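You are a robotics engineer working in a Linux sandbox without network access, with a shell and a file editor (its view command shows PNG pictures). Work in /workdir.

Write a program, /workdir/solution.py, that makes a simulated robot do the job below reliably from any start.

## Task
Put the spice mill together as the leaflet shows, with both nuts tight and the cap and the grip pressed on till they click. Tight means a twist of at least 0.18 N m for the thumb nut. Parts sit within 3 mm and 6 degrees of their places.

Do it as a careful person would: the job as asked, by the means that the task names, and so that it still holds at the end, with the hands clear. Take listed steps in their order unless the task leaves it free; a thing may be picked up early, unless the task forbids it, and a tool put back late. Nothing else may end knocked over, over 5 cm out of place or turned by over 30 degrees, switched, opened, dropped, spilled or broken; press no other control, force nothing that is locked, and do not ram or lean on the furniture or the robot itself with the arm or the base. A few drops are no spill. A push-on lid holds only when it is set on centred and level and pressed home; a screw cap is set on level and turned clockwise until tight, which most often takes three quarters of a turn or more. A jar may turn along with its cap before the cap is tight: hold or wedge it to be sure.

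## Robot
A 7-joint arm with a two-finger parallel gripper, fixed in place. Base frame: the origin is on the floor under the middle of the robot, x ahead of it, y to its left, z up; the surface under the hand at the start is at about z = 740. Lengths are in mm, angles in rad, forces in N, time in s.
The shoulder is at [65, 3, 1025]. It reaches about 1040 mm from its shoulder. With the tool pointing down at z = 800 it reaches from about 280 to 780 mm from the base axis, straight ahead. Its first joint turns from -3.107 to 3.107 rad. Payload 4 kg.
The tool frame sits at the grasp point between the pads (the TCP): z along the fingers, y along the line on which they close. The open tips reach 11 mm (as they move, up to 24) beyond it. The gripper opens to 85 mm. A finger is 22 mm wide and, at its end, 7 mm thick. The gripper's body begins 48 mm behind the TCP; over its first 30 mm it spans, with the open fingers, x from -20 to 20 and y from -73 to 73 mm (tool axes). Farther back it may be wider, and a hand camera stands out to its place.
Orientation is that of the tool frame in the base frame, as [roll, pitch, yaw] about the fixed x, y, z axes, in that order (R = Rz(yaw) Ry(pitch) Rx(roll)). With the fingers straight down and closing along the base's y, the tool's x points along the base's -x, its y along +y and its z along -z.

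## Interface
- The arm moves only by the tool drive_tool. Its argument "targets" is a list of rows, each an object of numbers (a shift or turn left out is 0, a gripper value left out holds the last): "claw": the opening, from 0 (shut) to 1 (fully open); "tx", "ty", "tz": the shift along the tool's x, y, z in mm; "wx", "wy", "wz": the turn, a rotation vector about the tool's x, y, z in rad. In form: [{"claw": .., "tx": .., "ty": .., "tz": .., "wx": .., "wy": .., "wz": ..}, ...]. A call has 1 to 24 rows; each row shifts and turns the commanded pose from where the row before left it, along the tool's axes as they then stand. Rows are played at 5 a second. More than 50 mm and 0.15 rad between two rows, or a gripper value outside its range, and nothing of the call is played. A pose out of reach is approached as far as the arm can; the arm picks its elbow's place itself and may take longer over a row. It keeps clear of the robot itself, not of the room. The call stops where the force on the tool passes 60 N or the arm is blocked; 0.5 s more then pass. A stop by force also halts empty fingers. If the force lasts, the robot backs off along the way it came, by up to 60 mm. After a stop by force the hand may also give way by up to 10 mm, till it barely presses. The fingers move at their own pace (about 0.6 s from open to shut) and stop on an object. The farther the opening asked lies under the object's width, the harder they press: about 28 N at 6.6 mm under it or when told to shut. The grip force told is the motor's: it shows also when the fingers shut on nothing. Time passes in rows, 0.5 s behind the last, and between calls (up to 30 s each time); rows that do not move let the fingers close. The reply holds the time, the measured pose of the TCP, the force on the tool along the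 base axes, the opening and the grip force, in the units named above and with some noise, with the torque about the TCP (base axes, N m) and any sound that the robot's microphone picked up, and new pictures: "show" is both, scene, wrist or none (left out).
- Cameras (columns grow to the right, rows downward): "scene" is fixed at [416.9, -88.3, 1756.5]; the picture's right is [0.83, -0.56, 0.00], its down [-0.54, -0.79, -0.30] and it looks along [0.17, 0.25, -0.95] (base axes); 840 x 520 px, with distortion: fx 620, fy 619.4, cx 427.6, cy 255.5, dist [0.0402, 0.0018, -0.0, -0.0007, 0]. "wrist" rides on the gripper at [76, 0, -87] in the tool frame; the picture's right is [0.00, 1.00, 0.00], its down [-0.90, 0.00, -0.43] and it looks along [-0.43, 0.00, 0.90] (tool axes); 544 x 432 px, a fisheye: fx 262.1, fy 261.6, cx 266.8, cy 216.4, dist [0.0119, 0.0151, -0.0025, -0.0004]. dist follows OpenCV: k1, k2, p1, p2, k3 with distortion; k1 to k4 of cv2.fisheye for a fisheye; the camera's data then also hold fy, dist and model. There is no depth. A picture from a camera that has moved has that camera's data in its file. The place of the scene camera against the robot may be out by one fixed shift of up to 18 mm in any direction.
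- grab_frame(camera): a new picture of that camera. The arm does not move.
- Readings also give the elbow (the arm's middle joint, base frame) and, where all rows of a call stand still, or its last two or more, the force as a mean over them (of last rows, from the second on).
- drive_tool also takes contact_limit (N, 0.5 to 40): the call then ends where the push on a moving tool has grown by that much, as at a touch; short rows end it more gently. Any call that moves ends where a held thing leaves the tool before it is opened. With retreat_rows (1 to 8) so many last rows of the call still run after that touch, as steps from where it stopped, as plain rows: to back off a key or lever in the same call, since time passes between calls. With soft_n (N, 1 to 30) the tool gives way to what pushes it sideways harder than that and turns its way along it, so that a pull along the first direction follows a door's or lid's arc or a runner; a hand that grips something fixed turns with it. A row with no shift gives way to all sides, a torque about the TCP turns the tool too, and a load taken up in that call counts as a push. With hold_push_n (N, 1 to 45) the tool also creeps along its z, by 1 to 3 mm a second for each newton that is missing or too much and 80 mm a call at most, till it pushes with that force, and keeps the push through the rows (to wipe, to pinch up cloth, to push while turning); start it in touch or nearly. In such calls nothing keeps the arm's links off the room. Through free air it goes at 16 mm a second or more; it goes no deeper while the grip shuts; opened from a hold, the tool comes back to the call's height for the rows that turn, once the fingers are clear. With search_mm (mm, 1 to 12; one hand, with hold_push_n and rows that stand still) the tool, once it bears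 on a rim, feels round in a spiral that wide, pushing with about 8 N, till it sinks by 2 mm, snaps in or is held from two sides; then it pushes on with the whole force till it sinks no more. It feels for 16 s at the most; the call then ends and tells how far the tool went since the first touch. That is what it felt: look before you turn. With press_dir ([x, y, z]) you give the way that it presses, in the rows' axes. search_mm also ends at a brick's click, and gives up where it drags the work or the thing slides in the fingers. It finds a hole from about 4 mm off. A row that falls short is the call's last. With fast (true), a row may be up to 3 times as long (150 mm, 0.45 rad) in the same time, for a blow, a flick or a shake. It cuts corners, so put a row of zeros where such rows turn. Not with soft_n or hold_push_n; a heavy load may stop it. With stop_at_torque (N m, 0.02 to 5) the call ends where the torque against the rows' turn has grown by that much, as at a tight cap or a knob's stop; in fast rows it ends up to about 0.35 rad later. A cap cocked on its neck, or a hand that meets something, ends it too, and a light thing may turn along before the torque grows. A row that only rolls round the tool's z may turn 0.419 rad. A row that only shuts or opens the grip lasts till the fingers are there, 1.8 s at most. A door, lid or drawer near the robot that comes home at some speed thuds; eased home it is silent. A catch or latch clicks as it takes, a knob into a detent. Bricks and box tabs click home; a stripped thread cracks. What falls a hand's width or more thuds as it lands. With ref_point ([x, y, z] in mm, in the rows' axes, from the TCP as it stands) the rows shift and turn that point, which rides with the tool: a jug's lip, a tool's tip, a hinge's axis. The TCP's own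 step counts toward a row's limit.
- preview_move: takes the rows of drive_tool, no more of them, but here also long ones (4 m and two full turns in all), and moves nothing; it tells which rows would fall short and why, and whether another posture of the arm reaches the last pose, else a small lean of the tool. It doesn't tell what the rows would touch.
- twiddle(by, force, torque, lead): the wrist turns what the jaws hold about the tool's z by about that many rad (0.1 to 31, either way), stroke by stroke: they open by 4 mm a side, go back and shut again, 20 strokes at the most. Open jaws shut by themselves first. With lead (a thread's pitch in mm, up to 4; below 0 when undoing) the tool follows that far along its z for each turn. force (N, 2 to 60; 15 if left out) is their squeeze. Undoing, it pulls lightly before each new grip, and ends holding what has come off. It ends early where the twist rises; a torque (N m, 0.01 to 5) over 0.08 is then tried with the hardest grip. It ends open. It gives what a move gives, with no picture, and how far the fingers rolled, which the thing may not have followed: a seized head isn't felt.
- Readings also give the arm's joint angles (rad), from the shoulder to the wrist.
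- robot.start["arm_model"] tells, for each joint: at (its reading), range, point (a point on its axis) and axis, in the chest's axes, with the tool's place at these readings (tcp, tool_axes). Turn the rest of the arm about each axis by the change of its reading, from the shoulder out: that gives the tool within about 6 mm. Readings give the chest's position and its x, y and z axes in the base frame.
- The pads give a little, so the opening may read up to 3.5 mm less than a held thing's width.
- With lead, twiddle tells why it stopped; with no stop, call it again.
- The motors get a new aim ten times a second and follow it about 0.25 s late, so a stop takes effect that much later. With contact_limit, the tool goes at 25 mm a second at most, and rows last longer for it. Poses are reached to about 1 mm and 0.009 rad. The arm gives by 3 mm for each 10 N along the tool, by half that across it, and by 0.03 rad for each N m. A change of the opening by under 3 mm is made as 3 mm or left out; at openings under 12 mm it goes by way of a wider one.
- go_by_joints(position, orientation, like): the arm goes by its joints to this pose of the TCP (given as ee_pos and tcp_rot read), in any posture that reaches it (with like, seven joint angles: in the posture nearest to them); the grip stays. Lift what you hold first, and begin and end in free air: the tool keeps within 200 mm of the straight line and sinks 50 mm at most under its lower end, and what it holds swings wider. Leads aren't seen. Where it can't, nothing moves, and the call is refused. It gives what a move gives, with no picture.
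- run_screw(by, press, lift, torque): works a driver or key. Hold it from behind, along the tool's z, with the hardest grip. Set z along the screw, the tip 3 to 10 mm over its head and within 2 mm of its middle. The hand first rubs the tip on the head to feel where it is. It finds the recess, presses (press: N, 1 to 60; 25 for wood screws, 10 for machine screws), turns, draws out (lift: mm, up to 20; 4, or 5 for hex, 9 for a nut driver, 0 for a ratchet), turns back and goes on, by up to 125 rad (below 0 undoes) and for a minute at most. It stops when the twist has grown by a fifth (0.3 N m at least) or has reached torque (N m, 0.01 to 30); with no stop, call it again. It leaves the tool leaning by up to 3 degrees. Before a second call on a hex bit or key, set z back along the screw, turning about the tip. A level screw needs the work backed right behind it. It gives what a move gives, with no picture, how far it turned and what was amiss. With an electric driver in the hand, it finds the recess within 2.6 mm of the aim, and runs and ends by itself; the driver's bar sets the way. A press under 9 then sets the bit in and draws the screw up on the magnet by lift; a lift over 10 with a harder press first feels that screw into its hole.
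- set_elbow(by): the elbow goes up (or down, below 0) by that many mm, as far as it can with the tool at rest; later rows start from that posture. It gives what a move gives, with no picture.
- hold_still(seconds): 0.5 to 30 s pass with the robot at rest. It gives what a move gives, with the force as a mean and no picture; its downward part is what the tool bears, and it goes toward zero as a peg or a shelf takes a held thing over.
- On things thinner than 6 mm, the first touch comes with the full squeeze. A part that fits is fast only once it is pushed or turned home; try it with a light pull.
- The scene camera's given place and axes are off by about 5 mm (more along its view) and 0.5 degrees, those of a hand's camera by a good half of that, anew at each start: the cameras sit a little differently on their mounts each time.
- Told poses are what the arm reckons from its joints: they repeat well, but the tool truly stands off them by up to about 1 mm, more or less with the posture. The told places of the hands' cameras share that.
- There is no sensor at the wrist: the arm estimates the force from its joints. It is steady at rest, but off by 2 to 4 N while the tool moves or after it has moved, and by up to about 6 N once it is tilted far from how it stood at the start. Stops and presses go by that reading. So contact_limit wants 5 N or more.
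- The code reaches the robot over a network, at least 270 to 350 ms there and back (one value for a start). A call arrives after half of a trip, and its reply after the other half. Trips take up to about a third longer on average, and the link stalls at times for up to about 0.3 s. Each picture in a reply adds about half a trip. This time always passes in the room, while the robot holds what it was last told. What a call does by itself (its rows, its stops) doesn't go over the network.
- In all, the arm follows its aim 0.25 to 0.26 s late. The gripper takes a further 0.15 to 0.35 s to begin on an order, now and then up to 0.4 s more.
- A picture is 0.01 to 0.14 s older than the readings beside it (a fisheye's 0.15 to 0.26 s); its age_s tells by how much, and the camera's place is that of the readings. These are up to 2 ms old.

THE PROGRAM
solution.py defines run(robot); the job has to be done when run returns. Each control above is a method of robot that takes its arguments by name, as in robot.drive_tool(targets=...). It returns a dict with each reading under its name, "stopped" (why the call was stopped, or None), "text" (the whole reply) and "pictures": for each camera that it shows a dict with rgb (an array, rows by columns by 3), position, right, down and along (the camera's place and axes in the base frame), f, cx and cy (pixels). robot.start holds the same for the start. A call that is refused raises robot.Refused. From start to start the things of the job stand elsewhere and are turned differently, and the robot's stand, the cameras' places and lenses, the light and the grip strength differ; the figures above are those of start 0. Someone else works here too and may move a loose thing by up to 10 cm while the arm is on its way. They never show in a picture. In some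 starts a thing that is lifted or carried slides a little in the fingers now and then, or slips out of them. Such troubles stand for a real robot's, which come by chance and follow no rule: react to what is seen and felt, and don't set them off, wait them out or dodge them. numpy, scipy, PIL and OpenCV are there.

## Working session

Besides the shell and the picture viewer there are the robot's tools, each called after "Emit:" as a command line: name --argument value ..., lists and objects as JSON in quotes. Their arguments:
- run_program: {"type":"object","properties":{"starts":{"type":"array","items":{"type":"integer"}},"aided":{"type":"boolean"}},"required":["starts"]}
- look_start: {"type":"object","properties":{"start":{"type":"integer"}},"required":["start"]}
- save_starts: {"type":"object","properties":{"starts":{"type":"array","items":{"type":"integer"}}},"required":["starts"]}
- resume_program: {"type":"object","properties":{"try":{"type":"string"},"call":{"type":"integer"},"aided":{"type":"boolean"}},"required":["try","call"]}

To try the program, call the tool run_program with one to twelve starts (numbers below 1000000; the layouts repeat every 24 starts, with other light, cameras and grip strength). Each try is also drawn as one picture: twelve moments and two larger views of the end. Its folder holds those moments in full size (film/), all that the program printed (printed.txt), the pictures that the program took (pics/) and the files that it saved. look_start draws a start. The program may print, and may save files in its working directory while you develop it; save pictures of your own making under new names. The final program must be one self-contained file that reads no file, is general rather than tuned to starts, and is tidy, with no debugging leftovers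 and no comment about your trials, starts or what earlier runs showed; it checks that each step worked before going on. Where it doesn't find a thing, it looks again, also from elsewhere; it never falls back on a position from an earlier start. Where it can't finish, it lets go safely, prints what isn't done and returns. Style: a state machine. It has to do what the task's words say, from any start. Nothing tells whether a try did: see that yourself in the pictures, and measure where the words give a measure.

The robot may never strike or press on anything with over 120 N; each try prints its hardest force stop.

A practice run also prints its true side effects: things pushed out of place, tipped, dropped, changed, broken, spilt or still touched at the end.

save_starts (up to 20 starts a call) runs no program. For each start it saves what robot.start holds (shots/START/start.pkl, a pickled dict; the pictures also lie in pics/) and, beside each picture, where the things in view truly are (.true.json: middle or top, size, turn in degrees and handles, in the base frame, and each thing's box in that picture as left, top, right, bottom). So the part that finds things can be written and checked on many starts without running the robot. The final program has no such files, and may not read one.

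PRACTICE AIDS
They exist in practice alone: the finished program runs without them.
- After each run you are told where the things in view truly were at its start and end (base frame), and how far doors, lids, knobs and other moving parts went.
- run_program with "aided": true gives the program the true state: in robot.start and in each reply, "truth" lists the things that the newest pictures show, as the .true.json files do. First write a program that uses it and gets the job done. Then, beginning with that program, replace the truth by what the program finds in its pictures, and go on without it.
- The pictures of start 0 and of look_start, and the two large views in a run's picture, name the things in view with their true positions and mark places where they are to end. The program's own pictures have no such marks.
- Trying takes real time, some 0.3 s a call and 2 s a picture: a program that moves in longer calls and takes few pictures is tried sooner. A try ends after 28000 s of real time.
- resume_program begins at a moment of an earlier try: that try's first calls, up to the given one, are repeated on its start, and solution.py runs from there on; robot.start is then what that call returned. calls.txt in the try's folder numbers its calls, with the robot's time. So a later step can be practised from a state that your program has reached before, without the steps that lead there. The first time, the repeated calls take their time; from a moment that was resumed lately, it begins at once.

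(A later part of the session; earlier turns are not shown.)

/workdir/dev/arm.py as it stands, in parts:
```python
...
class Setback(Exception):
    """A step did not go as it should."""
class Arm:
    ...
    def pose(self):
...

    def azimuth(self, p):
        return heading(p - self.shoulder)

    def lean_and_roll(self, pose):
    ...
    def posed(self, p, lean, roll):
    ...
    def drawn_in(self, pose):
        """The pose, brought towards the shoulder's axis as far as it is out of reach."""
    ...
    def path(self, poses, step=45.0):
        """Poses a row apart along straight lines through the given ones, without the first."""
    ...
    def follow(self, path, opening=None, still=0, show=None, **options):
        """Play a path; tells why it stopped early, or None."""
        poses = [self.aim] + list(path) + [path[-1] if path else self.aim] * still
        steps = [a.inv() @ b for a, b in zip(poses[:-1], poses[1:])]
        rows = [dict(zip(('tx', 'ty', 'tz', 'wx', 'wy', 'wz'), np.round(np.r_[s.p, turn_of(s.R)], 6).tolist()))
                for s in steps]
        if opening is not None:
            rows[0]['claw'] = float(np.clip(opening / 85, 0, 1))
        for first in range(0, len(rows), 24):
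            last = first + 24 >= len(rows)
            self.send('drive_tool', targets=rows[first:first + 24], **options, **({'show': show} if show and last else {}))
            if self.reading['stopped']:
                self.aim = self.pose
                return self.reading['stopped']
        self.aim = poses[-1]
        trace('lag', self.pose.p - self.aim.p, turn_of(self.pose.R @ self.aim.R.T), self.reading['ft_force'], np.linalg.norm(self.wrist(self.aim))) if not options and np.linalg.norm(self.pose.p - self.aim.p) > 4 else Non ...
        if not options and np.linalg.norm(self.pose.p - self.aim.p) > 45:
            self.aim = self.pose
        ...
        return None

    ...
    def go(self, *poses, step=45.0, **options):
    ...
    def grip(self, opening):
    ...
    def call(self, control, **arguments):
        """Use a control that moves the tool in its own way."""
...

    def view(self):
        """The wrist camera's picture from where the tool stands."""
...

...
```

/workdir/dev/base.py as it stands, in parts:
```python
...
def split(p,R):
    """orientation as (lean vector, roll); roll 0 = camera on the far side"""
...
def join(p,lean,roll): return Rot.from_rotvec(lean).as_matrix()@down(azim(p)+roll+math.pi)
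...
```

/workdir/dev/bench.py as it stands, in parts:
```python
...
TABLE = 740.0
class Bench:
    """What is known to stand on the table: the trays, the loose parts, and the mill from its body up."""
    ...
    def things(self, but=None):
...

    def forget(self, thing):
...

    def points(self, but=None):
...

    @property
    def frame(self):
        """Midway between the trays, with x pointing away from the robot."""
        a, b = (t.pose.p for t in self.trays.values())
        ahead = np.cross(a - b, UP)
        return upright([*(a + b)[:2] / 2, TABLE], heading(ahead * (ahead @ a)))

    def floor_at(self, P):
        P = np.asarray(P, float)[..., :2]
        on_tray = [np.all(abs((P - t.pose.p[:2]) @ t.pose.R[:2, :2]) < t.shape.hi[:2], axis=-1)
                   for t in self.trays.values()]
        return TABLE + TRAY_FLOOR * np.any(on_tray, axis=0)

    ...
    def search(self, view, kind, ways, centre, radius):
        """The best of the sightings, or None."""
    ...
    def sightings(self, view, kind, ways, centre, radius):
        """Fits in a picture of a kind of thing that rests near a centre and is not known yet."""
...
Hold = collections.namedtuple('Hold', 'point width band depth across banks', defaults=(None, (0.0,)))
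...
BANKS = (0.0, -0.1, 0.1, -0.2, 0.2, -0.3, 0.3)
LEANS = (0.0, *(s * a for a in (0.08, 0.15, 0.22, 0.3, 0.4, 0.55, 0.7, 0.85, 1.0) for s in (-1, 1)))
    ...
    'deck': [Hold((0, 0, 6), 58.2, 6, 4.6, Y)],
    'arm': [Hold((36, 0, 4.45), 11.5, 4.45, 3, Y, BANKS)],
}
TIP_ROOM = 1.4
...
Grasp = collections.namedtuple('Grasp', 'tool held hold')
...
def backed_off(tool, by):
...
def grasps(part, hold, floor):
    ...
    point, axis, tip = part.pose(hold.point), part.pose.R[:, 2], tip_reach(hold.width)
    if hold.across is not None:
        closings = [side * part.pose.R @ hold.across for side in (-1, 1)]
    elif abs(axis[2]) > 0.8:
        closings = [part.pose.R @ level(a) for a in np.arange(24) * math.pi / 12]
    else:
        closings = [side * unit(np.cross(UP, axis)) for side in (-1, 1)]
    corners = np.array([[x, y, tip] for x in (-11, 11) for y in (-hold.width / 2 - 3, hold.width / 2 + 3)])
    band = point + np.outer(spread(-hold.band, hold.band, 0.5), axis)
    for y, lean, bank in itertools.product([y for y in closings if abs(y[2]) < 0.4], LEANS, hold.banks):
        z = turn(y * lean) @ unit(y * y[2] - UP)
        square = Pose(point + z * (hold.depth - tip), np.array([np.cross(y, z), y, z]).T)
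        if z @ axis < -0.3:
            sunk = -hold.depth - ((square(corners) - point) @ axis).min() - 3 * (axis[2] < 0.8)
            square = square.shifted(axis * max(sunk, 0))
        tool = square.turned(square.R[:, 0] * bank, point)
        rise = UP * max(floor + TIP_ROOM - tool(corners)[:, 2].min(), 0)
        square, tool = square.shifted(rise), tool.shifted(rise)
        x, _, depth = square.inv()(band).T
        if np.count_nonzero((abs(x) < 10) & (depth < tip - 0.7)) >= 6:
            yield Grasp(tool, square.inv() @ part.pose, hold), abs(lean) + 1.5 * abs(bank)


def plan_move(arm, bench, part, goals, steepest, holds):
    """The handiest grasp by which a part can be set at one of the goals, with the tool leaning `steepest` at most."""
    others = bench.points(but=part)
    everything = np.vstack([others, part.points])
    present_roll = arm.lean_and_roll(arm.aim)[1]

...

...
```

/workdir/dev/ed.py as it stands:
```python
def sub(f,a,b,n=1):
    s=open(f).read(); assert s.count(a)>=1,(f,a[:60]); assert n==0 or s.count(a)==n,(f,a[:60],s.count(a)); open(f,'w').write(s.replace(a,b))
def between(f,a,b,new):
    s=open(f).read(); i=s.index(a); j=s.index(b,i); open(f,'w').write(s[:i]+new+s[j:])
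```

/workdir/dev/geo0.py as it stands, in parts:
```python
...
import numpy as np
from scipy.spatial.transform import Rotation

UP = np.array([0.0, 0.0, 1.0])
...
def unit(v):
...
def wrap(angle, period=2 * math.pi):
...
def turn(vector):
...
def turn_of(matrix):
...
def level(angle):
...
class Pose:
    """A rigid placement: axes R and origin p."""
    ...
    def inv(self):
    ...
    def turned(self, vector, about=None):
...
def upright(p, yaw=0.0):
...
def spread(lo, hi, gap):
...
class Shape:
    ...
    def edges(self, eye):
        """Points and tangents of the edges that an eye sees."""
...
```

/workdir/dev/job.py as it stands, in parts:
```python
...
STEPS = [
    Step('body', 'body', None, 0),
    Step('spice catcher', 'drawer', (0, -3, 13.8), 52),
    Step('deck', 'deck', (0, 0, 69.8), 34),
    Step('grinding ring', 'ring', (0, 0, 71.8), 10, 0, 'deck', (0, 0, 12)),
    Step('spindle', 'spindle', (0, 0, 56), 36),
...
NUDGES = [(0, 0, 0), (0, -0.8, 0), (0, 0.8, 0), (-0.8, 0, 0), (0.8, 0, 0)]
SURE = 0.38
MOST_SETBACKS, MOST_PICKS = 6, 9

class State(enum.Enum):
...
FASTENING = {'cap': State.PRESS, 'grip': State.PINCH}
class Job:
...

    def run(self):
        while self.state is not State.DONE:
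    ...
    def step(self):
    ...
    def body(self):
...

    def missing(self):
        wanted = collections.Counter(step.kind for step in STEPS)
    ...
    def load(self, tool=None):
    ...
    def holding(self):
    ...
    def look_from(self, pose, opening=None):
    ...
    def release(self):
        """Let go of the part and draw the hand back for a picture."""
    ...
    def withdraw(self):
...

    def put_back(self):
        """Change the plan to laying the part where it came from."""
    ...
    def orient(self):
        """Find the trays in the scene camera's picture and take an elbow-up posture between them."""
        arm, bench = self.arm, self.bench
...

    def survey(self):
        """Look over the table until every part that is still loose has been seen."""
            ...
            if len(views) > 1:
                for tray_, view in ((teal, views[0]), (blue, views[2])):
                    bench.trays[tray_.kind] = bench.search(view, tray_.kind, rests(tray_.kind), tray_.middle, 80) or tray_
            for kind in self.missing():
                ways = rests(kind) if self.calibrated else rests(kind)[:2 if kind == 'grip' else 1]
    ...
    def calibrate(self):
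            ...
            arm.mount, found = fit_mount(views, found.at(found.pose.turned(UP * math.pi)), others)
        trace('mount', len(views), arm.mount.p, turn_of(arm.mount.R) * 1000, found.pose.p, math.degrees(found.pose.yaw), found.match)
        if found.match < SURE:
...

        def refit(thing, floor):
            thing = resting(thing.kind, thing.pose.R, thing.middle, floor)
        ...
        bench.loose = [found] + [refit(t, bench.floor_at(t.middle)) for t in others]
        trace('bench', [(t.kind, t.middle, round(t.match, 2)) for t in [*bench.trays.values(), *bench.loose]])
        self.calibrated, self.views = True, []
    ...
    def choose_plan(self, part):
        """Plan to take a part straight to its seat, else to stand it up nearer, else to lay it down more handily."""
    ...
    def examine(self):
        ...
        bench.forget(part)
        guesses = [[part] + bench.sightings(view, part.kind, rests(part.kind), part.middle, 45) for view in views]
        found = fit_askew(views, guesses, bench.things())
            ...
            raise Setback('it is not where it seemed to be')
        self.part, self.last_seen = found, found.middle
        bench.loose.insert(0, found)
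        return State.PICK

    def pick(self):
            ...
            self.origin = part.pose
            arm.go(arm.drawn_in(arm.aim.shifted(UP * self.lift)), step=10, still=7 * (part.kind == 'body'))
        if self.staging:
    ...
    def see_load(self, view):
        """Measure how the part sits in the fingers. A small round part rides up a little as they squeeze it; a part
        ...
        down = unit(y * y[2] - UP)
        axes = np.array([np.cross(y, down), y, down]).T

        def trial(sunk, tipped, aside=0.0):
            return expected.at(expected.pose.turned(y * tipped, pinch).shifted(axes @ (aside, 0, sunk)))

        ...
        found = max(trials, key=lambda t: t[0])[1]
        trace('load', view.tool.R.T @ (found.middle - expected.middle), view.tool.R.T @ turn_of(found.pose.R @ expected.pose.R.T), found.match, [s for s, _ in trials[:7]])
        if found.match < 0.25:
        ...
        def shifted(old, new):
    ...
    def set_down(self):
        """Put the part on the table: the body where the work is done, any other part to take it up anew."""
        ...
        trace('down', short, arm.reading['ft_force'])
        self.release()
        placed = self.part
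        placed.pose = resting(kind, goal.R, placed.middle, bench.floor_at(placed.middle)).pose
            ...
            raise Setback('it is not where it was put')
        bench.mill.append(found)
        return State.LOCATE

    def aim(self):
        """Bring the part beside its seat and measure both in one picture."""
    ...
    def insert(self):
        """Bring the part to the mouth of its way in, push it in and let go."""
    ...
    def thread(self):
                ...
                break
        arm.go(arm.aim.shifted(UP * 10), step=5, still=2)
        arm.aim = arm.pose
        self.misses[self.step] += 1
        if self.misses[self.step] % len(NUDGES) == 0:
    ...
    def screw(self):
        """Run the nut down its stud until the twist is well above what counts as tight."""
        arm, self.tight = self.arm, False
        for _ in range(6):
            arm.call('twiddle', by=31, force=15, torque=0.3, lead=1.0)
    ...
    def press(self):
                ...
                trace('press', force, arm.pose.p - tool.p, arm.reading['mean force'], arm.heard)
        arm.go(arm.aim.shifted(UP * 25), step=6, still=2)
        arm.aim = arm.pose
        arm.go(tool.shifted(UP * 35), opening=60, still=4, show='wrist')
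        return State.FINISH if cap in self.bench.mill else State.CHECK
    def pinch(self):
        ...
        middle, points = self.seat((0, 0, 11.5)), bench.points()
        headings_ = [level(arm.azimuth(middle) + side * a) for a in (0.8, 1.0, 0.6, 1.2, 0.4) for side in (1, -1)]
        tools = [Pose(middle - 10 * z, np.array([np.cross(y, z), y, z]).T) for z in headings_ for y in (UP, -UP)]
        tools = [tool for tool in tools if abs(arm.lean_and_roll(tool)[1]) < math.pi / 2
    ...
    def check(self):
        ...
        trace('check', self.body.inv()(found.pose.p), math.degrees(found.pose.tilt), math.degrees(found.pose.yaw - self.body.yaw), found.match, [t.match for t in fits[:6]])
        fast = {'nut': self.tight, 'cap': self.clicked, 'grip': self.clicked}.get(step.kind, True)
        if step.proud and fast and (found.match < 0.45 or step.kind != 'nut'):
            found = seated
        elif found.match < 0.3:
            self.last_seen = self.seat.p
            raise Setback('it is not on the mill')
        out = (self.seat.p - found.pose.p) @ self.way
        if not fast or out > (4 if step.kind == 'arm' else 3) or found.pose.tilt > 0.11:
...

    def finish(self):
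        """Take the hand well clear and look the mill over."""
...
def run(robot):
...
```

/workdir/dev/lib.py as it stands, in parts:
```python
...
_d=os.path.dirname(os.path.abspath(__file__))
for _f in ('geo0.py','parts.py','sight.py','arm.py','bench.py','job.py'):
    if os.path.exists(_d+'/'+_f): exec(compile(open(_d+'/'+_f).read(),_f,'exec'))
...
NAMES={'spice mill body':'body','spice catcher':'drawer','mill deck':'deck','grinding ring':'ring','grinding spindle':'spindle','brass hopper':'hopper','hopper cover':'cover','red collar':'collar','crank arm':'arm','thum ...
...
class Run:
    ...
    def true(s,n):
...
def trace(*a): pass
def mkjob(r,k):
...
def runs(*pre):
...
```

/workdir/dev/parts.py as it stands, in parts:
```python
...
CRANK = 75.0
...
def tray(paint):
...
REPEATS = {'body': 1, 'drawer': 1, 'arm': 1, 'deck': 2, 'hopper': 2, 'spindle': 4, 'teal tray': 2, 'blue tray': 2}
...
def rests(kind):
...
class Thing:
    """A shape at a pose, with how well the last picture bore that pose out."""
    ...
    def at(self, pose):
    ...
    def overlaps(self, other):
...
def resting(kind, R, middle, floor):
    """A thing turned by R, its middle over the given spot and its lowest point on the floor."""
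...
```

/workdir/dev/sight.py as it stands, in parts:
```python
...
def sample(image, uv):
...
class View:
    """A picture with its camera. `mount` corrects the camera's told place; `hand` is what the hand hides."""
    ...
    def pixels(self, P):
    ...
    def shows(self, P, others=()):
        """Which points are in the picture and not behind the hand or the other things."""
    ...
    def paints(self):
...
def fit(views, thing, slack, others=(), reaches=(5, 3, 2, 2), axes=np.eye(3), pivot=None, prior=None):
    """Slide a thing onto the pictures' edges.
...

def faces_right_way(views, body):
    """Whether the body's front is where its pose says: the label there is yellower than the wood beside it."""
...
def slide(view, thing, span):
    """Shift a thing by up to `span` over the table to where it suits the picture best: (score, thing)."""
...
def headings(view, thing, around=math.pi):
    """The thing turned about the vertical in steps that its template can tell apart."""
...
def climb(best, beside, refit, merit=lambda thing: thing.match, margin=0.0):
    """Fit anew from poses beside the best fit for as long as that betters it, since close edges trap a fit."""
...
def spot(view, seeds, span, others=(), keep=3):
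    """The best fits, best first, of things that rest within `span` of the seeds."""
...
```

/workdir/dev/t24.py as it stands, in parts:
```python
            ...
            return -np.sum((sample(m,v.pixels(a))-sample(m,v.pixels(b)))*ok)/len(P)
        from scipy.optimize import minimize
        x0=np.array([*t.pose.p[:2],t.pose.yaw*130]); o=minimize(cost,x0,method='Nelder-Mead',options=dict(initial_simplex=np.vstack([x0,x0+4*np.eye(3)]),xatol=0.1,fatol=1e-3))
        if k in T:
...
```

```bash
cd /workdir/dev && head -22 geo0.py && python - <<'E'
from ed import *
sub('geo0.py','from scipy.spatial','from scipy.optimize import minimize\nfrom scipy.spatial',n=1) if open('geo0.py').read().count('from scipy.spatial')==1 else print('check imports')
sub('sight.py','def faces_right_way','''def fit_outline(view, tray):
    """Slide a tray to where its paint ends along its rim, whose many close edges would mislead a fit by edges."""
    paint, size = view.paints[tray.shape.skin_paints[0]], tray.shape.hi
    sides = [(level(k * math.pi / 2), along) for k in range(4) for along in spread(-0.9, 0.9, 0.03)]
    outward = np.array([out for out, _ in sides])
    rim = size * np.array([out + along * np.cross(UP, out) + UP for out, along in sides])

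    def moved(x):
        return upright(tray.pose.p + (x[0], x[1], 0), tray.pose.yaw + x[2] / size[1])

    def mismatch(x):
        inner, outer = (moved(x)(rim + by * outward) for by in (-2, 2))
        contrast = sample(paint, view.pixels(inner)) - sample(paint, view.pixels(outer))
        return -np.mean(contrast * view.shows(outer))

    best = minimize(mismatch, np.zeros(3), method='Nelder-Mead',
                    options={'initial_simplex': 4 * np.eye(4, 3), 'xatol': 0.1, 'fatol': 1e-3})
    return Thing(tray.kind, moved(best.x), -best.fun)


def faces_right_way''')

# ---- arm
sub('arm.py','''            if self.reading['stopped']:
                self.aim = self.pose
                return self.reading['stopped']
        self.aim = poses[-1]
''','''            if self.reading['stopped'] or self.at_limit:
                self.aim = self.pose
                return self.reading['stopped'] or 'the arm has come to a limit'
        self.aim = poses[-1]
''')
between('arm.py',"        if not options and np.linalg.norm(self.pose.p - self.aim.p) > 45:","    def run(",'''        strayed = self.aim.inv() @ self.pose
        if still and not options and (np.linalg.norm(strayed.p) > 2.5 or np.linalg.norm(turn_of(strayed.R)) > 0.02):
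            self.aim = self.pose
        return None

''')
sub('arm.py','''    def azimuth(self, p):''','''    @property
    def at_limit(self):
        return 'out of reach' in self.reading.get('text', '')

    @property
    def twisted(self):
        """Whether the arm is far from its plain posture."""
        joints = np.abs(self.reading['joint angles'])
        return joints[2] > 1.2 or joints[6] > 2.9

    def azimuth(self, p):''')
sub('arm.py','''    def view(self):''','''    def straighten(self, azimuth):
        """Take the plain posture, elbow up and tool down, well above the table."""
        home = self.posed(self.shoulder + 400 * level(azimuth) - 20 * UP, np.zeros(3), 0.0)
        self.call('go_by_joints', position=home.p.tolist(), like=[azimuth, 0.3, 0.0, 1.7, 0.0, 1.1, 0.0],
                  orientation=Rotation.from_matrix(home.R).as_euler('xyz').tolist())

    def unwind(self):
        """Roll the hand about its own axis until its joint is well within its range."""
        joint = self.reading['joint angles'][6]
        angles = np.linspace(0, joint - np.clip(joint, -0.8, 0.8), 9)[1:]
        self.run([self.aim.turned(self.aim.R[:, 2] * angle) for angle in angles], still=1)

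    def view(self):''')

# ---- bench
between('bench.py',"    if hold.across is not None:","def plan_move",'''    if hold.across is not None:
        closings = [side * part.pose.R @ hold.across for side in (-1, 1)]
    elif abs(axis[2]) > 0.8:
        closings = [part.pose.R @ level(a) for a in np.arange(24) * math.pi / 12]
    else:
        closings = [side * turn(axis * bank) @ unit(np.cross(UP, axis)) for side in (-1, 1) for bank in BANKS]
    corners = np.array([[x, y, tip] for x in (-11, 11) for y in (-hold.width / 2 - 5, hold.width / 2 + 5)])
    band = point + np.outer(spread(-hold.band, hold.band, 0.5), axis)
    for y, lean, bank in itertools.product([y for y in closings if abs(y[2]) < 0.4], LEANS, hold.banks):
        up = unit(UP - y * y[2])
        z = turn(y * lean) @ -up
        deep = Pose(point + z * (hold.depth - tip), np.array([np.cross(y, z), y, z]).T)
        if z @ axis < -0.3:
            sunk = -hold.depth - ((deep(corners) - point) @ axis).min() - 3 * (axis[2] < 0.8)
            deep = deep.shifted(axis * max(sunk, 0))
        banked = deep.turned(deep.R[:, 0] * bank, point)
        least = max(floor + TIP_ROOM - banked(corners)[:, 2].min(), 0) / up[2]
        for shallower in np.arange(0, max(hold.depth - 2, 1), 3):
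            square, tool = (pose.shifted(up * (least + shallower)) for pose in (deep, banked))
            x, _, depth = square.inv()(band).T
            if np.count_nonzero((abs(x) < 10) & (depth < tip - (2 if shallower else 0.7))) < 6:
                break
            awkwardness = abs(lean) + 1.5 * (abs(bank) + abs(y[2])) + 0.1 * shallower
            yield Grasp(tool, square.inv() @ part.pose, hold), awkwardness


''')
sub('bench.py',"'arm': [Hold((36, 0, 4.45), 11.5, 4.45, 3, Y, BANKS)],","'arm': [Hold((36, 0, 4.45), 11.5, 4.45, 3, Y, BANKS), Hold((CRANK, 0, 15), 5.8, 4, 4)],")

# ---- job
between('job.py','''        """Find the trays in the scene''','''    def survey(self)''','''        """Find the trays with either camera and take an elbow-up posture between them."""
        arm, bench = self.arm, self.bench
        views = [View(self.robot.start['pictures']['scene']), arm.view()]
        for aside in (0.0, -0.9, 0.9, 0.0):
            for kind, view in itertools.product(('teal tray', 'blue tray'), views):
                found = Bench().search(view, kind, rests(kind), arm.shoulder, 880)
                if found and found.match > (bench.trays[kind].match if kind in bench.trays else 0.2):
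                    bench.trays[kind] = found
            trace('trays', [(t.pose.p, t.match) for t in bench.trays.values()])
            if len(bench.trays) == 2:
                arm.straighten(arm.azimuth(bench.frame.p))
                return State.SURVEY
            arm.straighten(aside)
            views = [View(self.robot.grab_frame(camera='scene')['pictures']['scene']),
                     self.look_from(arm.posed(arm.aim.p + 150 * level(aside), np.cross(0.4 * level(aside), UP), 0.0))]
        raise Setback('the trays are not in sight')

''')
sub('job.py','''                for tray_, view in ((teal, views[0]), (blue, views[2])):
                    bench.trays[tray_.kind] = bench.search(view, tray_.kind, rests(tray_.kind), tray_.middle, 80) or tray_
''','''                for rough, view in ((teal, views[0]), (blue, views[2])):
                    bench.trays[rough.kind] = bench.search(view, rough.kind, rests(rough.kind), rough.middle, 80) or rough
''')
between('job.py',"        def refit(thing, floor):","        trace('bench'",'''        def view_of(thing):
            return min(self.views, key=lambda view: np.linalg.norm(view.place.p - thing.middle))

        def refit(thing):
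            thing = resting(thing.kind, thing.pose.R, thing.middle, bench.floor_at(thing.middle))
            better = spot(view_of(thing), [thing], 8, keep=1)[0]
            return better if better.match > 0.25 else thing

        bench.trays = {kind: fit_outline(view_of(t), t.at(upright([*t.pose.p[:2], TABLE], t.pose.yaw)))
                       for kind, t in bench.trays.items()}
        bench.loose = [found] + [refit(t) for t in others]
''')
between('job.py',"        def trial(sunk, tipped, aside=0.0):","        trace('load'",'''        def slid(pose, sunk=0.0, tipped=0.0, aside=0.0):
            return pose.turned(y * tipped, pinch).shifted(axes @ (aside, 0, sunk))

        def refit(pose, slack=(*play, 0.008, 0.012, 0.008)):
            return fit([view], expected.at(pose), slack, axes=axes, pivot=pinch)

        def merit(thing):
            sideways, _, sunk = ((thing.pose @ expected.pose.inv())(pinch) - pinch) @ axes
            return thing.match - min(0.03 * sideways ** 2, 0.12) - 0.03 * (not -2.8 < sunk < 0.6)

        def beside(thing):
            spins = np.arange(-6, 7) * 0.04 if thing.kind == 'hopper' else []
            return ([slid(thing.pose, tipped=a) for a in (-0.1, -0.05, 0.05, 0.1)]
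                    + [slid(thing.pose, sunk) for sunk in (-1.5, 1.5)]
                    + [thing.pose @ upright((0, 0, 0), a) for a in spins])

        seeds = ([slid(expected.pose, sunk) for sunk in (*risen, 1.5, 3, 5, 7.5)]
                 + [slid(expected.pose, aside=aside) for aside in (-1.6, 1.6)])
        found = climb(max(map(refit, seeds), key=merit), beside, refit, merit, 0.04)
        if merit(found) < 0.45:
            seeds = [slid(expected.pose, sunk, tipped) for sunk in (0, 3, 6, 9, 13) for tipped in np.arange(-7, 8) * 0.08]
            seeds = sorted(seeds, key=lambda pose: -slide(view, expected.at(pose), 2)[0])[:6]
            other = max((refit(pose, (2, 0.6, 1, 0.02, 0.08, 0.02)) for pose in seeds), key=merit)
            found = other if merit(other) > merit(found) + 0.05 else found
''')
sub('job.py',''', found.match, [s for s, _ in trials[:7]])''',''', found.match)''')
sub('job.py','''        axes = np.array([np.cross(y, down), y, down]).T

''','''        axes = np.array([np.cross(y, down), y, down]).T
        risen, play = ((0,), (1.0, 0.8, 0.12)) if self.step.kind in REPEATS else ((-0.6, -2), (0.5, 0.8, 1.2))

''')
E
cat > t25.py <<'E'
from lib import *
import lib,sys
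got=[]
lib.trace=lambda *a: got.append(a)
for name in runs(*sys.argv[1:]):
    r=Run(name)
    for l in open(r.dir+'/trace.txt'):
        m=re.match(r'\[(\d+)\] load \[(.*?)\] \[(.*?)\] (\S+)',l)
        if not m: continue
        n=int(m.group(1)); ks=[k for k in r.states if k[0]<n and k[1] in('AIM','SET_DOWN')]
        if n not in r.files: continue
        j=mkjob(r,ks[-1]); v=r.view(n,j.arm.mount); j.arm.reading={'opening':r.shots[n][2]}
        try: j.see_load(v)
        except Setback as e: print(name,n,j.step.kind,e)
        _,d,a,mt=got[-1]; d0,a0=(np.array(m.group(k).split(),float) for k in (2,3))
        if np.linalg.norm(d-d0)>0.8 or np.linalg.norm(a-a0)>0.02 or mt<0.42: print(name,n,j.step.kind,'old',d0,a0,m.group(4),'new',d,a,'%.2f'%mt)
E
time python t25.py 019 015
```

```text
import collections
import enum
import functools
import heapq
import itertools
import math
import re

import cv2
import numpy as np
from scipy.spatial.transform import Rotation

UP = np.array([0.0, 0.0, 1.0])


# ---------------------------------------------------------------- geometry

def unit(v):
    v = np.asarray(v, float)
    return v / (np.linalg.norm(v, axis=-1, keepdims=True) + 1e-12)


019_start35 29 drawer old [ 0.72  0.83 -0.38] [ 0.    0.01 -0.  ] 0.49 new [ 0.7   0.96 -1.03] [ 0.   -0.01 -0.01] 0.55
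019_start36 177 arm old [-0.68 -0.32 -0.41] [-0. -0. -0.] 0.72 new [ 0.1  -0.28 -1.74] [-0.   -0.   -0.01] 0.76
019_start37 103 nut old [ 0.03  0.52 -2.  ] [0. 0. 0.] 0.75 new [ 0.22  0.55 -2.  ] [ 0.    0.05 -0.  ] 0.83
019_start38 148 nut old [-0.21  0.3  -0.73] [ 0.    0.01 -0.  ] 0.72 new [-0.1   0.28 -0.61] [-0.    0.05 -0.  ] 0.80
019_start38 225 cap old [-1.63  0.53  0.28] [-0.   -0.01 -0.  ] 0.71 new [-1.54  0.57 -0.06] [-0.   -0.05 -0.  ] 0.78
019_start40 73 spindle old [0.03 0.19 0.01] [-0.01 -0.   -0.  ] 0.39 new [0.03 0.19 0.01] [-0.01 -0.   -0.  ] 0.39
019_start40 90 hopper old [0.04 0.12 1.59] [-0.    0.01  0.  ] 0.48 new [0.02 0.08 1.64] [ 0.02  0.01 -0.12] 0.73
019_start41 74 spindle old [-0.74 -0.54 -0.01] [ 0. -0.  0.] 0.41 new [-0.74 -0.54 -0.01] [ 0. -0.  0.] 0.41
015_start1 104 nut old [0.01 0.5  0.  ] [ 0. -0. -0.] 0.65 new [-0.09  0.51  0.21] [-0.    0.05 -0.  ] 0.76
015_start1 154 collar old [-0.56  0.28 -0.05] [ 0. -0. -0.] 0.61 new [-0.73  0.28 -0.5 ] [ 0.   -0.06  0.  ] 0.70
015_start1 185 cap old [-1.26  0.51 -0.09] [ 0. -0. -0.] 0.84 new [-0.31  0.55 -1.21] [ 0. -0.  0.] 0.78
015_start1 207 grip old [ 0.6  -0.39  1.39] [-0.   -0.01  0.  ] 0.59 new [ 0.04 -0.58  1.53] [-0.   -0.06  0.  ] 0.71
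015_start1 218 grip old [ 0.03  0.62 -0.02] [-0. -0.  0.] 0.60 new [ 0.58  0.65 -1.03] [ 0. -0.  0.] 0.67
015_start2 17 body old [-0.46  0.28 -0.02] [0.01 0.   0.  ] 0.59 new [-0.36  0.4  -1.42] [ 0.01 -0.01  0.  ] 0.63
015_start2 68 ring old [-0.79 -0.83 -0.05] [-0.  0.  0.] 0.57 new [-0.09 -1.04 -0.83] [-0.    0.05 -0.  ] 0.61
015_start2 130 nut old [-0.49 -0.46 -0.01] [0. 0. 0.] 0.71 new [-0.05 -0.5  -0.74] [0. 0. 0.] 0.75
015_start2 159 collar old [-0.54 -0.53  0.  ] [-0.  0.  0.] 0.62 new [-0.11 -0.62 -0.73] [-0.  0.  0.] 0.62
015_start2 202 cap old [-0.13  0.07  1.49] [ 0. -0. -0.] 0.81 new [0.49 0.05 0.48] [ 0. -0.  0.] 0.79
015_start4 103 nut old [-1.46 -0.28 -0.03] [ 0. -0. -0.] 0.69 new [-0.34 -0.57 -1.65] [-0.    0.05 -0.  ] 0.79
015_start4 121 nut old [-0.61 -0.38 -0.01] [0. 0. 0.] 0.75 new [-0.1  -0.61 -0.81] [-0.  0.  0.] 0.82
015_start4 154 collar old [-0.63 -0.3  -0.  ] [0. 0. 0.] 0.52 new [ 0.18 -0.77 -1.53] [-0.  0.  0.] 0.52
015_start4 208 grip old [-1.08  1.05  0.15] [-0. -0. -0.] 0.79 new [-0.42  1.07 -0.68] [-0.  0. -0.] 0.79
015_start5 72 spindle old [-1.36  0.5   0.  ] [-0. -0. -0.] 0.42 new [-0.99  0.84 -1.49] [ 0. -0.  0.] 0.50
015_start5 104 nut old [-0.08  1.04 -0.02] [-0.  0.  0.] 0.66 new [ 0.27  1.51 -0.33] [ 0.    0.05 -0.  ] 0.84
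015_start5 123 nut old [-0.84  0.99 -0.01] [ 0. -0.  0.] 0.59 new [ 0.17  1.33 -1.45] [0. 0. 0.] 0.71
015_start5 159 nut old [-1.47  0.34 -0.11] [-0.  0.  0.] 0.72 new [-0.25  0.13 -1.53] [-0. -0.  0.] 0.65
015_start5 172 nut old [-2.94  0.13 -0.03] [ 0. -0. -0.] 0.55 new [-0.06  0.45 -4.02] [ 0.  -0.1  0. ] 0.54
015_start5 187 nut old [-2.73  0.66 -0.01] [-0. -0. -0.] 0.81 new [-1.83  0.7  -1.19] [ 0.   -0.01 -0.  ] 0.76
015_start5 199 nut old [-1.54  0.1   0.01] [-0.  0.  0.] 0.41 new [-0.07  0.05 -1.74] [0. 0. 0.] 0.36
015_start5 210 nut old [-0.24  0.23  0.  ] [-0. -0.  0.] 0.41 new [-0.05  0.32 -0.5 ] [-0.  0.  0.] 0.40
015_start5 221 nut old [-0.05  0.1  -0.  ] [-0.  0.  0.] 0.40 new [-0.   -0.04 -0.29] [-0.  0.  0.] 0.41
015_start5 232 nut old [ 0.03 -0.05  1.5 ] [0. 0. 0.] 0.38 new [0.29 0.25 1.8 ] [-0.   0.1  0. ] 0.44
015_start5 257 nut old [-1.47 -0.39 -0.61] [ 0.   -0.05  0.  ] 0.59 new [-0.02 -0.24 -2.48] [-0.   -0.06 -0.  ] 0.59
015_start5 269 nut old [-0.23  0.32 -0.01] [-0.  0.  0.] 0.30 new [-0.08  0.4  -0.02] [0.   0.05 0.  ] 0.35
015_start5 280 nut old [-0.26  0.68 -0.  ] [0. 0. 0.] 0.28 new [-0.15  1.23  0.22] [0.   0.05 0.  ] 0.35
015_start5 291 nut old [-0.42  0.45 -0.01] [0. 0. 0.] 0.74 new [ 0.3   0.31 -0.97] [ 0. -0. -0.] 0.71
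015_start5 309 nut old [ 0.51 -0.51 -0.01] [ 0. -0. -0.] 0.59 new [ 1.4  -0.59 -1.01] [ 0. -0. -0.] 0.60
015_start5 321 nut old [-0.48  0.65 -0.  ] [-0.  0.  0.] 0.27 new [-0.05  1.2  -0.27] [0.   0.05 0.  ] 0.34
015_start5 344 nut old [-1.67  0.28  0.  ] [-0.  0.  0.] 0.42 new [-0.08 -0.09 -2.22] [-0.  -0.1  0. ] 0.39
015_start5 355 nut old [ 0.21  0.72 -0.24] [0.   0.11 0.01] 0.45 new [-0.01  0.65 -0.15] [0.   0.1  0.01] 0.42
015_start5 366 nut old [0.44 0.42 0.19] [-0.   0.1  0. ] 0.46 new [0.08 0.21 0.06] [-0. -0.  0.] 0.39
015_start5 377 nut old [-0.2   0.09 -0.  ] [ 0. -0. -0.] 0.34 new [-0.01  0.1  -0.52] [ 0. -0. -0.] 0.34
015_start5 388 nut old [ 0.83  0.26 -0.01] [-0. -0.  0.] 0.40 new [-0.06  0.72  1.2 ] [-0.  0.  0.] 0.45
015_start5 410 nut old [-0.26  0.29 -0.05] [-0.    0.08  0.01] 0.43 new [-0.06  0.16 -0.69] [ 0. -0. -0.] 0.38
015_start6 56 ring old [-1.02  0.45 -0.01] [0. 0. 0.] 0.60 new [-0.57  0.46 -0.7 ] [0.   0.01 0.  ] 0.60
015_start6 121 nut old [-0.5   0.31 -0.01] [ 0.  0. -0.] 0.74 new [-0.06  0.4  -0.69] [ 0.  0. -0.] 0.80
015_start6 137 cover old [-0.76  0.26  0.04] [-0.   -0.01  0.  ] 0.79 new [-0.23  0.25 -0.79] [-0. -0.  0.] 0.78
015_start6 150 collar old [-1.46  0.38  0.01] [ 0.  0. -0.] 0.64 new [-0.38  0.4  -1.81] [0. 0. 0.] 0.61
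015_start6 193 cap old [-1.51  0.4  -0.01] [-0. -0. -0.] 0.73 new [-0.29  0.4  -1.92] [-0.   -0.05 -0.  ] 0.73
015_start7 72 spindle old [-0.09  0.35  1.5 ] [-0.01  0.   -0.  ] 0.48 new [-0.08  0.48  5.  ] [-0.01 -0.01 -0.  ] 0.48
015_start7 103 nut old [-0.37  0.72 -0.  ] [ 0. -0.  0.] 0.58 new [ 0.01  1.15 -0.58] [0. 0. 0.] 0.76
015_start7 121 nut old [-0.23  0.75 -0.  ] [-0.  0. -0.] 0.61 new [ 0.24  1.15 -0.69] [ 0.  0. -0.] 0.72
015_start7 152 collar old [-1.1   0.65  0.08] [-0. -0. -0.] 0.52 new [-0.12  1.56 -1.48] [ 0.    0.05 -0.  ] 0.56
015_start7 168 arm old [-0.58  0.82 -0.12] [0. 0. 0.] 0.64 new [-0.2   0.87 -1.74] [0.   0.01 0.  ] 0.67
015_start7 206 grip old [-1.11 -0.5  -0.01] [0.   0.01 0.  ] 0.65 new [-0.11 -0.53 -1.46] [0. 0. 0.] 0.75
015_start7 218 grip old [-0.24  1.14  1.97] [-0.01 -0.    0.  ] 0.65 new [0.38 1.16 0.96] [-0.01 -0.01  0.  ] 0.63
015_start8 87 hopper old [-0.65  0.39 -0.14] [-0. -0. -0.] 0.55 new [ 0.12  0.39 -1.5 ] [ 0.   -0.01  0.  ] 0.60
015_start8 137 cover old [-1.47  0.81  0.07] [-0.   -0.01  0.  ] 0.80 new [-0.9   0.85 -0.83] [-0.  0.  0.] 0.78
015_start8 151 collar old [-2.41  0.73  0.17] [ 0. -0. -0.] 0.67 new [-1.91  0.83 -0.62] [ 0. -0. -0.] 0.67
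015_start8 167 arm old [ 0.23 -0.07 -0.04] [0. 0. 0.] 0.56 new [ 1.36 -0.19 -1.52] [0. 0. 0.] 0.69
015_start8 205 grip old [-1.64 -0.87 -0.01] [-0.  0. -0.] 0.80 new [-0.58 -0.96 -1.31] [-0.    0.01 -0.  ] 0.82
015_start8 228 grip old [-0.58  0.9  -0.02] [-0.  0. -0.] 0.69 new [-0.13  0.91 -0.74] [ 0. -0. -0.] 0.70
015_start9 57 ring old [-0.65  0.42 -0.02] [-0.   -0.01 -0.  ] 0.50 new [-0.2   0.45 -0.9 ] [-0. -0. -0.] 0.49
real	2m36.009s
user	2m33.425s
sys	0m0.933s
```

```bash
cd /workdir/dev && cat > t26.py <<'E'
from lib import *
import lib,sys
got=[]
lib.trace=lambda *a: got.append(a)
for name in runs(*sys.argv[1:]):
    r=Run(name)
    for l in open(r.dir+'/trace.txt'):
        m=re.match(r'\[(\d+)\] load \[(.*?)\] \[(.*?)\] (\S+)',l)
        if not m: continue
        n=int(m.group(1)); ks=[k for k in r.states if k[0]<n and k[1] in('AIM','SET_DOWN')]
        if n not in r.files or n not in r.truth or not ks: continue
        j=mkjob(r,ks[-1]); v=r.view(n,j.arm.mount); j.arm.reading={'opening':r.shots[n][2]}
        if j.held is None: continue
        j.see_load(v); L=j.load(v.tool)
        T=[t for t in r.true(n) if NAMES[t['name']]==L.kind and np.linalg.norm(t['centre']-L.middle)<10]
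        print(name,n,L.kind,got[-1][1],got[-1][2],'%.2f'%got[-1][3],'tilt %.1f'%math.degrees(L.pose.tilt),[(t['tilt'],np.round(t['centre']-L.middle,1)) for t in T])
E
python t26.py 018 | head -30
```

```text
018_start10 17 body [-0.4  -0.71  0.06] [-0.01  0.02 -0.  ] 0.62 tilt 1.1 [(2, array([-0.5, -0.7, -0.8]))]Traceback (most recent call last):
  File "/workdir/dev/t26.py", line 14, in <module>
    j.see_load(v); L=j.load(v.tool)
    ~~~~~~~~~~^^^
  File "job.py", line 464, in see_load
    raise Setback('it cannot be made out in the fingers')
lib.Setback: it cannot be made out in the fingers
```

```bash
cd /workdir/dev && sed -i 's/        j.see_load(v); L=j.load(v.tool)/        try: j.see_load(v)\n        except Setback: continue\n        L=j.load(v.tool)/' t26.py && python t26.py 018 | head -30
```

```text
018_start10 17 body [-0.4  -0.71  0.06] [-0.01  0.02 -0.  ] 0.62 tilt 1.1 [(2, array([-0.5, -0.7, -0.8]))]
018_start11 17 body [-0.44 -0.51 -0.09] [ 0.01  0.01 -0.  ] 0.57 tilt 0.9 [(1, array([ 0.6,  0.3, -1.5]))]
018_start17 18 body [ 0.29 -0.01  0.04] [-0.01  0.    0.  ] 0.53 tilt 0.8 [(1, array([ 0.1, -2.6, -0.1]))]
018_start5 17 body [-1.19  0.68  0.05] [ 0. -0. -0.] 0.52 tilt 0.3 [(0, array([-0.8,  0.4, -0.5]))]
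018_start7 17 body [-1.12 -0.39  0.02] [ 0.01  0.01 -0.  ] 0.63 tilt 0.8 [(2, array([ 0.5,  0.9, -0.8]))]
```

```bash
cd /workdir/dev && python - <<'E'
from ed import *
sub('job.py','''            spins = np.arange(-6, 7) * 0.04 if thing.kind == 'hopper' else []
            return ([slid(thing.pose, tipped=a) for a in (-0.1, -0.05, 0.05, 0.1)]
                    + [slid(thing.pose, sunk) for sunk in (-1.5, 1.5)]
                    + [thing.pose @ upright((0, 0, 0), a) for a in spins])
''','''            tips = (-0.1, -0.05, 0.05, 0.1) if thing.kind in REPEATS else ()
            spins = np.arange(-6, 7) * 0.04 if thing.kind == 'hopper' else ()
            return ([slid(thing.pose, sunk) for sunk in (-1.5, 1.5)] + [slid(thing.pose, tipped=a) for a in tips]
                    + [thing.pose @ upright((0, 0, 0), a) for a in spins])
''')
sub('job.py',", step=10, still=7 * (part.kind == 'body'))",", step=10)")
between('job.py',"        arm, self.tight = self.arm, False\n        for _ in range(6):","        self.release()\n        return State.CHECK",'''        arm, twist, slips = self.arm, 0.0, 0
        for _ in range(7):
            arm.call('twiddle', by=31, force=15, torque=TIGHTEN_TO, lead=1.0)
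            trace('twiddle', arm.reading['text'][arm.reading['text'].find('fingers rolled'):], self.body.inv()(self.load().pose.p))
            stopped = arm.reading['stopped'] or ''
            slipped = re.search(r'at about ([\\d.]+) N m', stopped)
            slips += bool(slipped)
            twist = max(twist, float(slipped[1]) if slipped else TIGHTEN_TO * ('torque' in stopped))
            if twist > 1.4 * TIGHT or slips == 3 or stopped and not slipped:
                break
        self.tight = twist > TIGHT
        arm.unwind()
''')
sub('job.py',"SURE = 0.38\n","TIGHT, TIGHTEN_TO = 0.18, 0.3\nSURE = 0.38\n")
sub('job.py','''        elif found.match < 0.3:
            self.last_seen = self.seat.p
            raise Setback('it is not on the mill')
''','''        elif found.match < SURE:
            self.part, self.last_seen = None, self.seat.p
            bench.loose.insert(0, seated)
            raise Setback('it cannot be made out in its place')
''')
sub('job.py','''        bench.mill.append(found)
        cap_is_off''','''        if step.kind not in ('spindle', 'arm'):
            found = found.at(upright([*found.pose.p[:2], self.seat.p[2]], found.pose.yaw))
        bench.mill.append(found)
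        cap_is_off''')
sub('job.py',"guesses = [[part] + bench.sightings(","guesses = [[part] + headings(view, part, 0.5) + bench.sightings(")
sub('job.py','''            arm.aim = arm.pose
        if self.setbacks[step] > MOST_SETBACKS:''','''        if arm.twisted:
            arm.follow(arm.path([arm.aim, arm.drawn_in(arm.aim.shifted(UP * max(TABLE + 290 - arm.aim.p[2], 1)))]))
            arm.straighten(arm.azimuth(arm.aim.p))
        if self.setbacks[step] > MOST_SETBACKS:''')
sub('arm.py',"return joints[2] > 1.2 or joints[6] > 2.9","return joints[2] > 1.2 or joints[6] > 2.9 or abs(self.lean_and_roll(self.pose)[1]) > 2.6")
sub('job.py',"        arm.go(arm.aim.shifted(UP * 10), step=5, still=2)\n        arm.aim = arm.pose\n","        arm.go(arm.aim.shifted(UP * 10), step=5, still=2)\n")
sub('job.py',"        arm.go(arm.aim.shifted(UP * 25), step=6, still=2)\n        arm.aim = arm.pose\n","        arm.go(arm.aim.shifted(UP * 25), step=6, still=2)\n")
E
grep -h "\] check" ../runs/01[579]*/trace.txt | sed -E 's/.*\] (-?[0-9.]+) (-?[0-9.]+) ([0-9.]+) \(.*/\3/' | sort -n | head -30 | tr '\n' ' '; echo; grep -n "def run(self)" -A12 job.py
```

```text
0.05 0.17 0.23 0.25 0.28 0.28 0.32 0.38 0.41 0.44 0.46 0.47 0.49 0.49 0.50 0.50 0.50 0.51 0.51 0.51 0.52 0.52 0.52 0.54 0.54 0.54 0.55 0.56 0.56 0.56 
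74:    def run(self):
75-        while self.state is not State.DONE:
76-            trace(self)
77-            try:
78-                self.state = getattr(self, self.state.name.lower())()
79-            except (Setback, self.robot.Refused) as setback:
80-                print(f'{self.step.name}: {setback}')
81-                trace('SETBACK', setback)
82-                self.setbacks[self.step] += 1
83-                self.state, self.failed = State.RECOVER, self.state
84-
85-    # ------------------------------------------------------------ what is known
86-
```

```bash
cd /workdir/dev && python - <<'E'
from ed import *
sub('geo0.py','import collections\n','import collections\nimport contextlib\n')
sub('job.py',"                self.state, self.failed = State.RECOVER, self.state\n","""                self.failed = self.state
                self.state = State.RECOVER if self.setbacks[self.step] <= MOST_SETBACKS else State.GIVE_UP
""")
between('job.py',"        fast = {'nut': self.tight","    def finish(self)",'''        if step.proud and self.fast and (found.match < 0.45 or step.kind != 'nut'):
            return self.judge(seated)
        if found.match < SURE:
            self.part, self.last_seen = None, self.seat.p
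            bench.loose.insert(0, seated)
            raise Setback('it cannot be made out in its place')
        return self.judge(found)

    def judge(self, part):
        """Count a part that was seen at its seat to the mill if it is home there."""
        bench, kind = self.bench, self.step.kind
        out = (self.seat.p - part.pose.p) @ self.way
        askew = abs(wrap(part.pose.yaw - self.seat.yaw, math.pi)) * (kind in ('drawer', 'deck', 'hopper'))
        if not self.fast or out > (4 if kind == 'arm' else 3) or part.pose.tilt > 0.11 or askew > 0.06:
            self.part = part
            bench.loose.insert(0, part)
            raise Setback('it is not home')
        if kind not in ('spindle', 'arm'):
            part = part.at(upright([*part.pose.p[:2], self.seat.p[2]], part.pose.yaw))
        bench.mill.append(part)
        cap_is_off = kind == 'grip' and self.arm.heard['pop']
        self.place, self.seat, self.tight, self.arm.heard = None, None, False, collections.Counter()
        return State.PRESS if cap_is_off else State.LOCATE if len(bench.mill) < len(STEPS) else State.FINISH

    def recover(self):
        """Draw back from whatever went wrong and choose where to go on."""
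        bench, step = self.bench, self.step
        self.draw_back()
        if self.holding():
            if self.staging:
                return State.SET_DOWN
            return self.put_back() if self.setbacks[step] % 2 == 0 and step.kind != 'spindle' else State.AIM
        if len(bench.mill) == len(STEPS):
            return State.PRESS if self.failed is State.PRESS else State.FINISH
        if self.failed in (State.INSERT, State.THREAD, State.SCREW, State.PRESS, State.PINCH):
            return State.CHECK
        if self.failed in (State.CHECK, State.EXAMINE) and self.part in bench.loose:
            return FASTENING.get(step.kind, State.PICK)
        return State.ORIENT if len(bench.trays) < 2 else State.LOCATE if self.calibrated else State.SURVEY

    def give_up(self):
        """Put down what is held, take the hand clear and tell what is not done."""
        arm = self.arm
        with contextlib.suppress(Setback, self.robot.Refused):
            self.draw_back()
            if self.holding():
                self.put_back()
                self.set_down()
        with contextlib.suppress(self.robot.Refused):
            if self.holding():
                arm.follow(arm.path([arm.aim, arm.aim.shifted(-UP * 250)], 11), contact_limit=8)
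                arm.grip(self.plan.opening)
            arm.rise(TABLE + 290)
        print('Not done:', ', '.join(step.name for step in STEPS[len(self.bench.mill):]) or 'spindle cap')
        return State.DONE

''')
sub('job.py','''    def missing(self):''','''    @property
    def fast(self):
        """Whether the step's part has been fastened, if it needs to be."""
        return {'nut': self.tight, 'cap': self.clicked, 'grip': self.clicked}.get(self.step.kind, True)

    def missing(self):''')
sub('job.py','''    def put_back(self):''','''    def draw_back(self):
        """Take the hand, and the part if it still holds it, out of where it has stopped."""
        arm = self.arm
        arm.follow([], still=2)
        if self.holding():
            self.withdraw()
        else:
            if self.held is not None:
                self.last_seen, self.held = arm.pose.p, None
            if self.plan and arm.opening < self.plan.opening:
                arm.grip(self.plan.opening)
            arm.follow(arm.path([arm.aim, arm.drawn_in(backed_off(arm.aim, 40))], 10), still=1)
        if arm.twisted:
            arm.rise(TABLE + 290)
            arm.straighten(arm.azimuth(arm.aim.p))

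    def put_back(self):''')
sub('arm.py','''    def straighten(self''','''    def rise(self, z):
        self.follow(self.path([self.aim, self.drawn_in(self.aim.shifted(UP * max(z - self.aim.p[2], 0)))]), still=1)

    def straighten(self''')
sub('job.py','''        self.part, self.last_seen = found, found.middle
        bench.loose.insert(0, found)
''','''        if self.seat and np.linalg.norm(found.pose.p - self.seat.p) < 5:
            return self.judge(found)
        self.part, self.last_seen = found, found.middle
        bench.loose.insert(0, found)
''')
sub('job.py','''        headings_ = [level''','''        approaches = [level''')
sub('job.py','''for z in headings_ for''','''for z in approaches for''')
E
cat > t27.py <<'E'
from lib import *
import sys
rng=np.random.default_rng(int(sys.argv[1])); fails=collections.Counter(); n=collections.Counter(); T=collections.defaultdict(list)
names=['019_start38','019_start41','019_start36','015_start6','015_start1']
t00=time.time()
while time.time()-t00<float(sys.argv[2]):
    r=Run(names[rng.integers(len(names))]); ks=[k for k in r.states if k[1]=='LOCATE']
    j=mkjob(r,ks[rng.integers(len(ks))]); b=j.bench
    p=next((t for t in b.loose if t.kind==j.step.kind),None)
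    if p is None or p.kind=='spindle': continue
    c=p.middle+level(rng.uniform(0,7))*rng.uniform(0,100)
    R=turn(UP*rng.uniform(0,7))@(p.pose.R if rng.random()<0.6 else rests(p.kind)[rng.integers(len(rests(p.kind)))])
    q=resting(p.kind,R,c,b.floor_at(c)); oth=b.points(but=p)
    if np.ptp(b.floor_at(q.points))>0: continue
    from scipy.spatial import cKDTree
    gap=cKDTree(oth[:,:2]).query(q.points[:,:2])[0].min()
    if gap<3 or any(q.overlaps(o) for o in b.things(but=p)): continue
    b.forget(p); b.loose.insert(0,q); n[q.kind]+=1; t0=time.time()
    try: pl,st=j.choose_plan(q)
    except Setback:
        fails[q.kind]+=1; print('FAIL',q.kind,q.middle,'r=%.0f'%np.linalg.norm((q.middle-j.arm.shoulder)[:2]),'tilt %.0f gap %.0f'%(math.degrees(q.pose.tilt),gap),'%.0fs'%(time.time()-t0),flush=True)
    T[q.kind].append(time.time()-t0)
print(n,fails,{k:round(max(v)) for k,v in T.items()})
E
(python t27.py 1 400 > o1.txt 2>&1 &) ; python t27.py 2 400 > o2.txt 2>&1; sleep 60; cat o1.txt o2.txt
```

```text
FAIL hopper [ 735.54 -248.88  766.6 ] r=720 tilt 180 gap 14 25s
FAIL arm [ 668.17 -393.74  750.9 ] r=725 tilt 90 gap 38 2s
FAIL arm [ 430.1  -376.11  750.9 ] r=528 tilt 90 gap 42 5s
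FAIL grip [ 421.74 -312.    756.85] r=478 tilt 180 gap 87 48s
FAIL grip [ 490.48 -240.01  756.85] r=493 tilt 180 gap 9 40s
FAIL cap [ 726.03 -353.86  748.5 ] r=754 tilt 180 gap 7 4s
FAIL cover [ 667.7  -148.27  749.6 ] r=625 tilt 180 gap 27 5s
FAIL grip [ 456.55 -252.26  756.85] r=470 tilt 180 gap 65 58s
Counter({'grip': 23, 'nut': 10, 'collar': 9, 'body': 6, 'ring': 6, 'arm': 4, 'cap': 4, 'cover': 3, 'hopper': 2, 'drawer': 1}) Counter({'grip': 3, 'arm': 2, 'hopper': 1, 'cap': 1, 'cover': 1}) {'cover': 5, 'grip': 58, 'collar': 5, 'hopper': 25, 'arm': 5, 'body': 0, 'nut': 14, 'ring': 13, 'cap': 4, 'drawer': 0}
FAIL grip [ 577.1  -233.86  761.45] r=568 tilt 180 gap 46 57s
FAIL cap [ 656.51 -253.76  753.1 ] r=648 tilt 180 gap 50 13s
FAIL cap [ 668.6  -279.15  753.1 ] r=669 tilt 180 gap 23 12s
FAIL cap [ 708.71 -416.82  748.5 ] r=771 tilt 180 gap 19 4s
FAIL cover [ 650.49 -141.36  749.6 ] r=607 tilt 180 gap 10 17s
FAIL cap [ 699.19 -356.11  753.1 ] r=732 tilt 180 gap 20 8s
FAIL grip [ 460.53 -224.91  756.85] r=460 tilt 180 gap 38 64s
Counter({'nut': 22, 'grip': 19, 'collar': 9, 'cover': 8, 'cap': 8, 'body': 7, 'ring': 5, 'arm': 5, 'drawer': 3, 'deck': 1, 'hopper': 1}) Counter({'cap': 4, 'grip': 2, 'cover': 1}) {'collar': 6, 'nut': 16, 'cover': 17, 'body': 0, 'grip': 64, 'deck': 0, 'ring': 12, 'drawer': 1, 'hopper': 0, 'cap': 13, 'arm': 6}
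```

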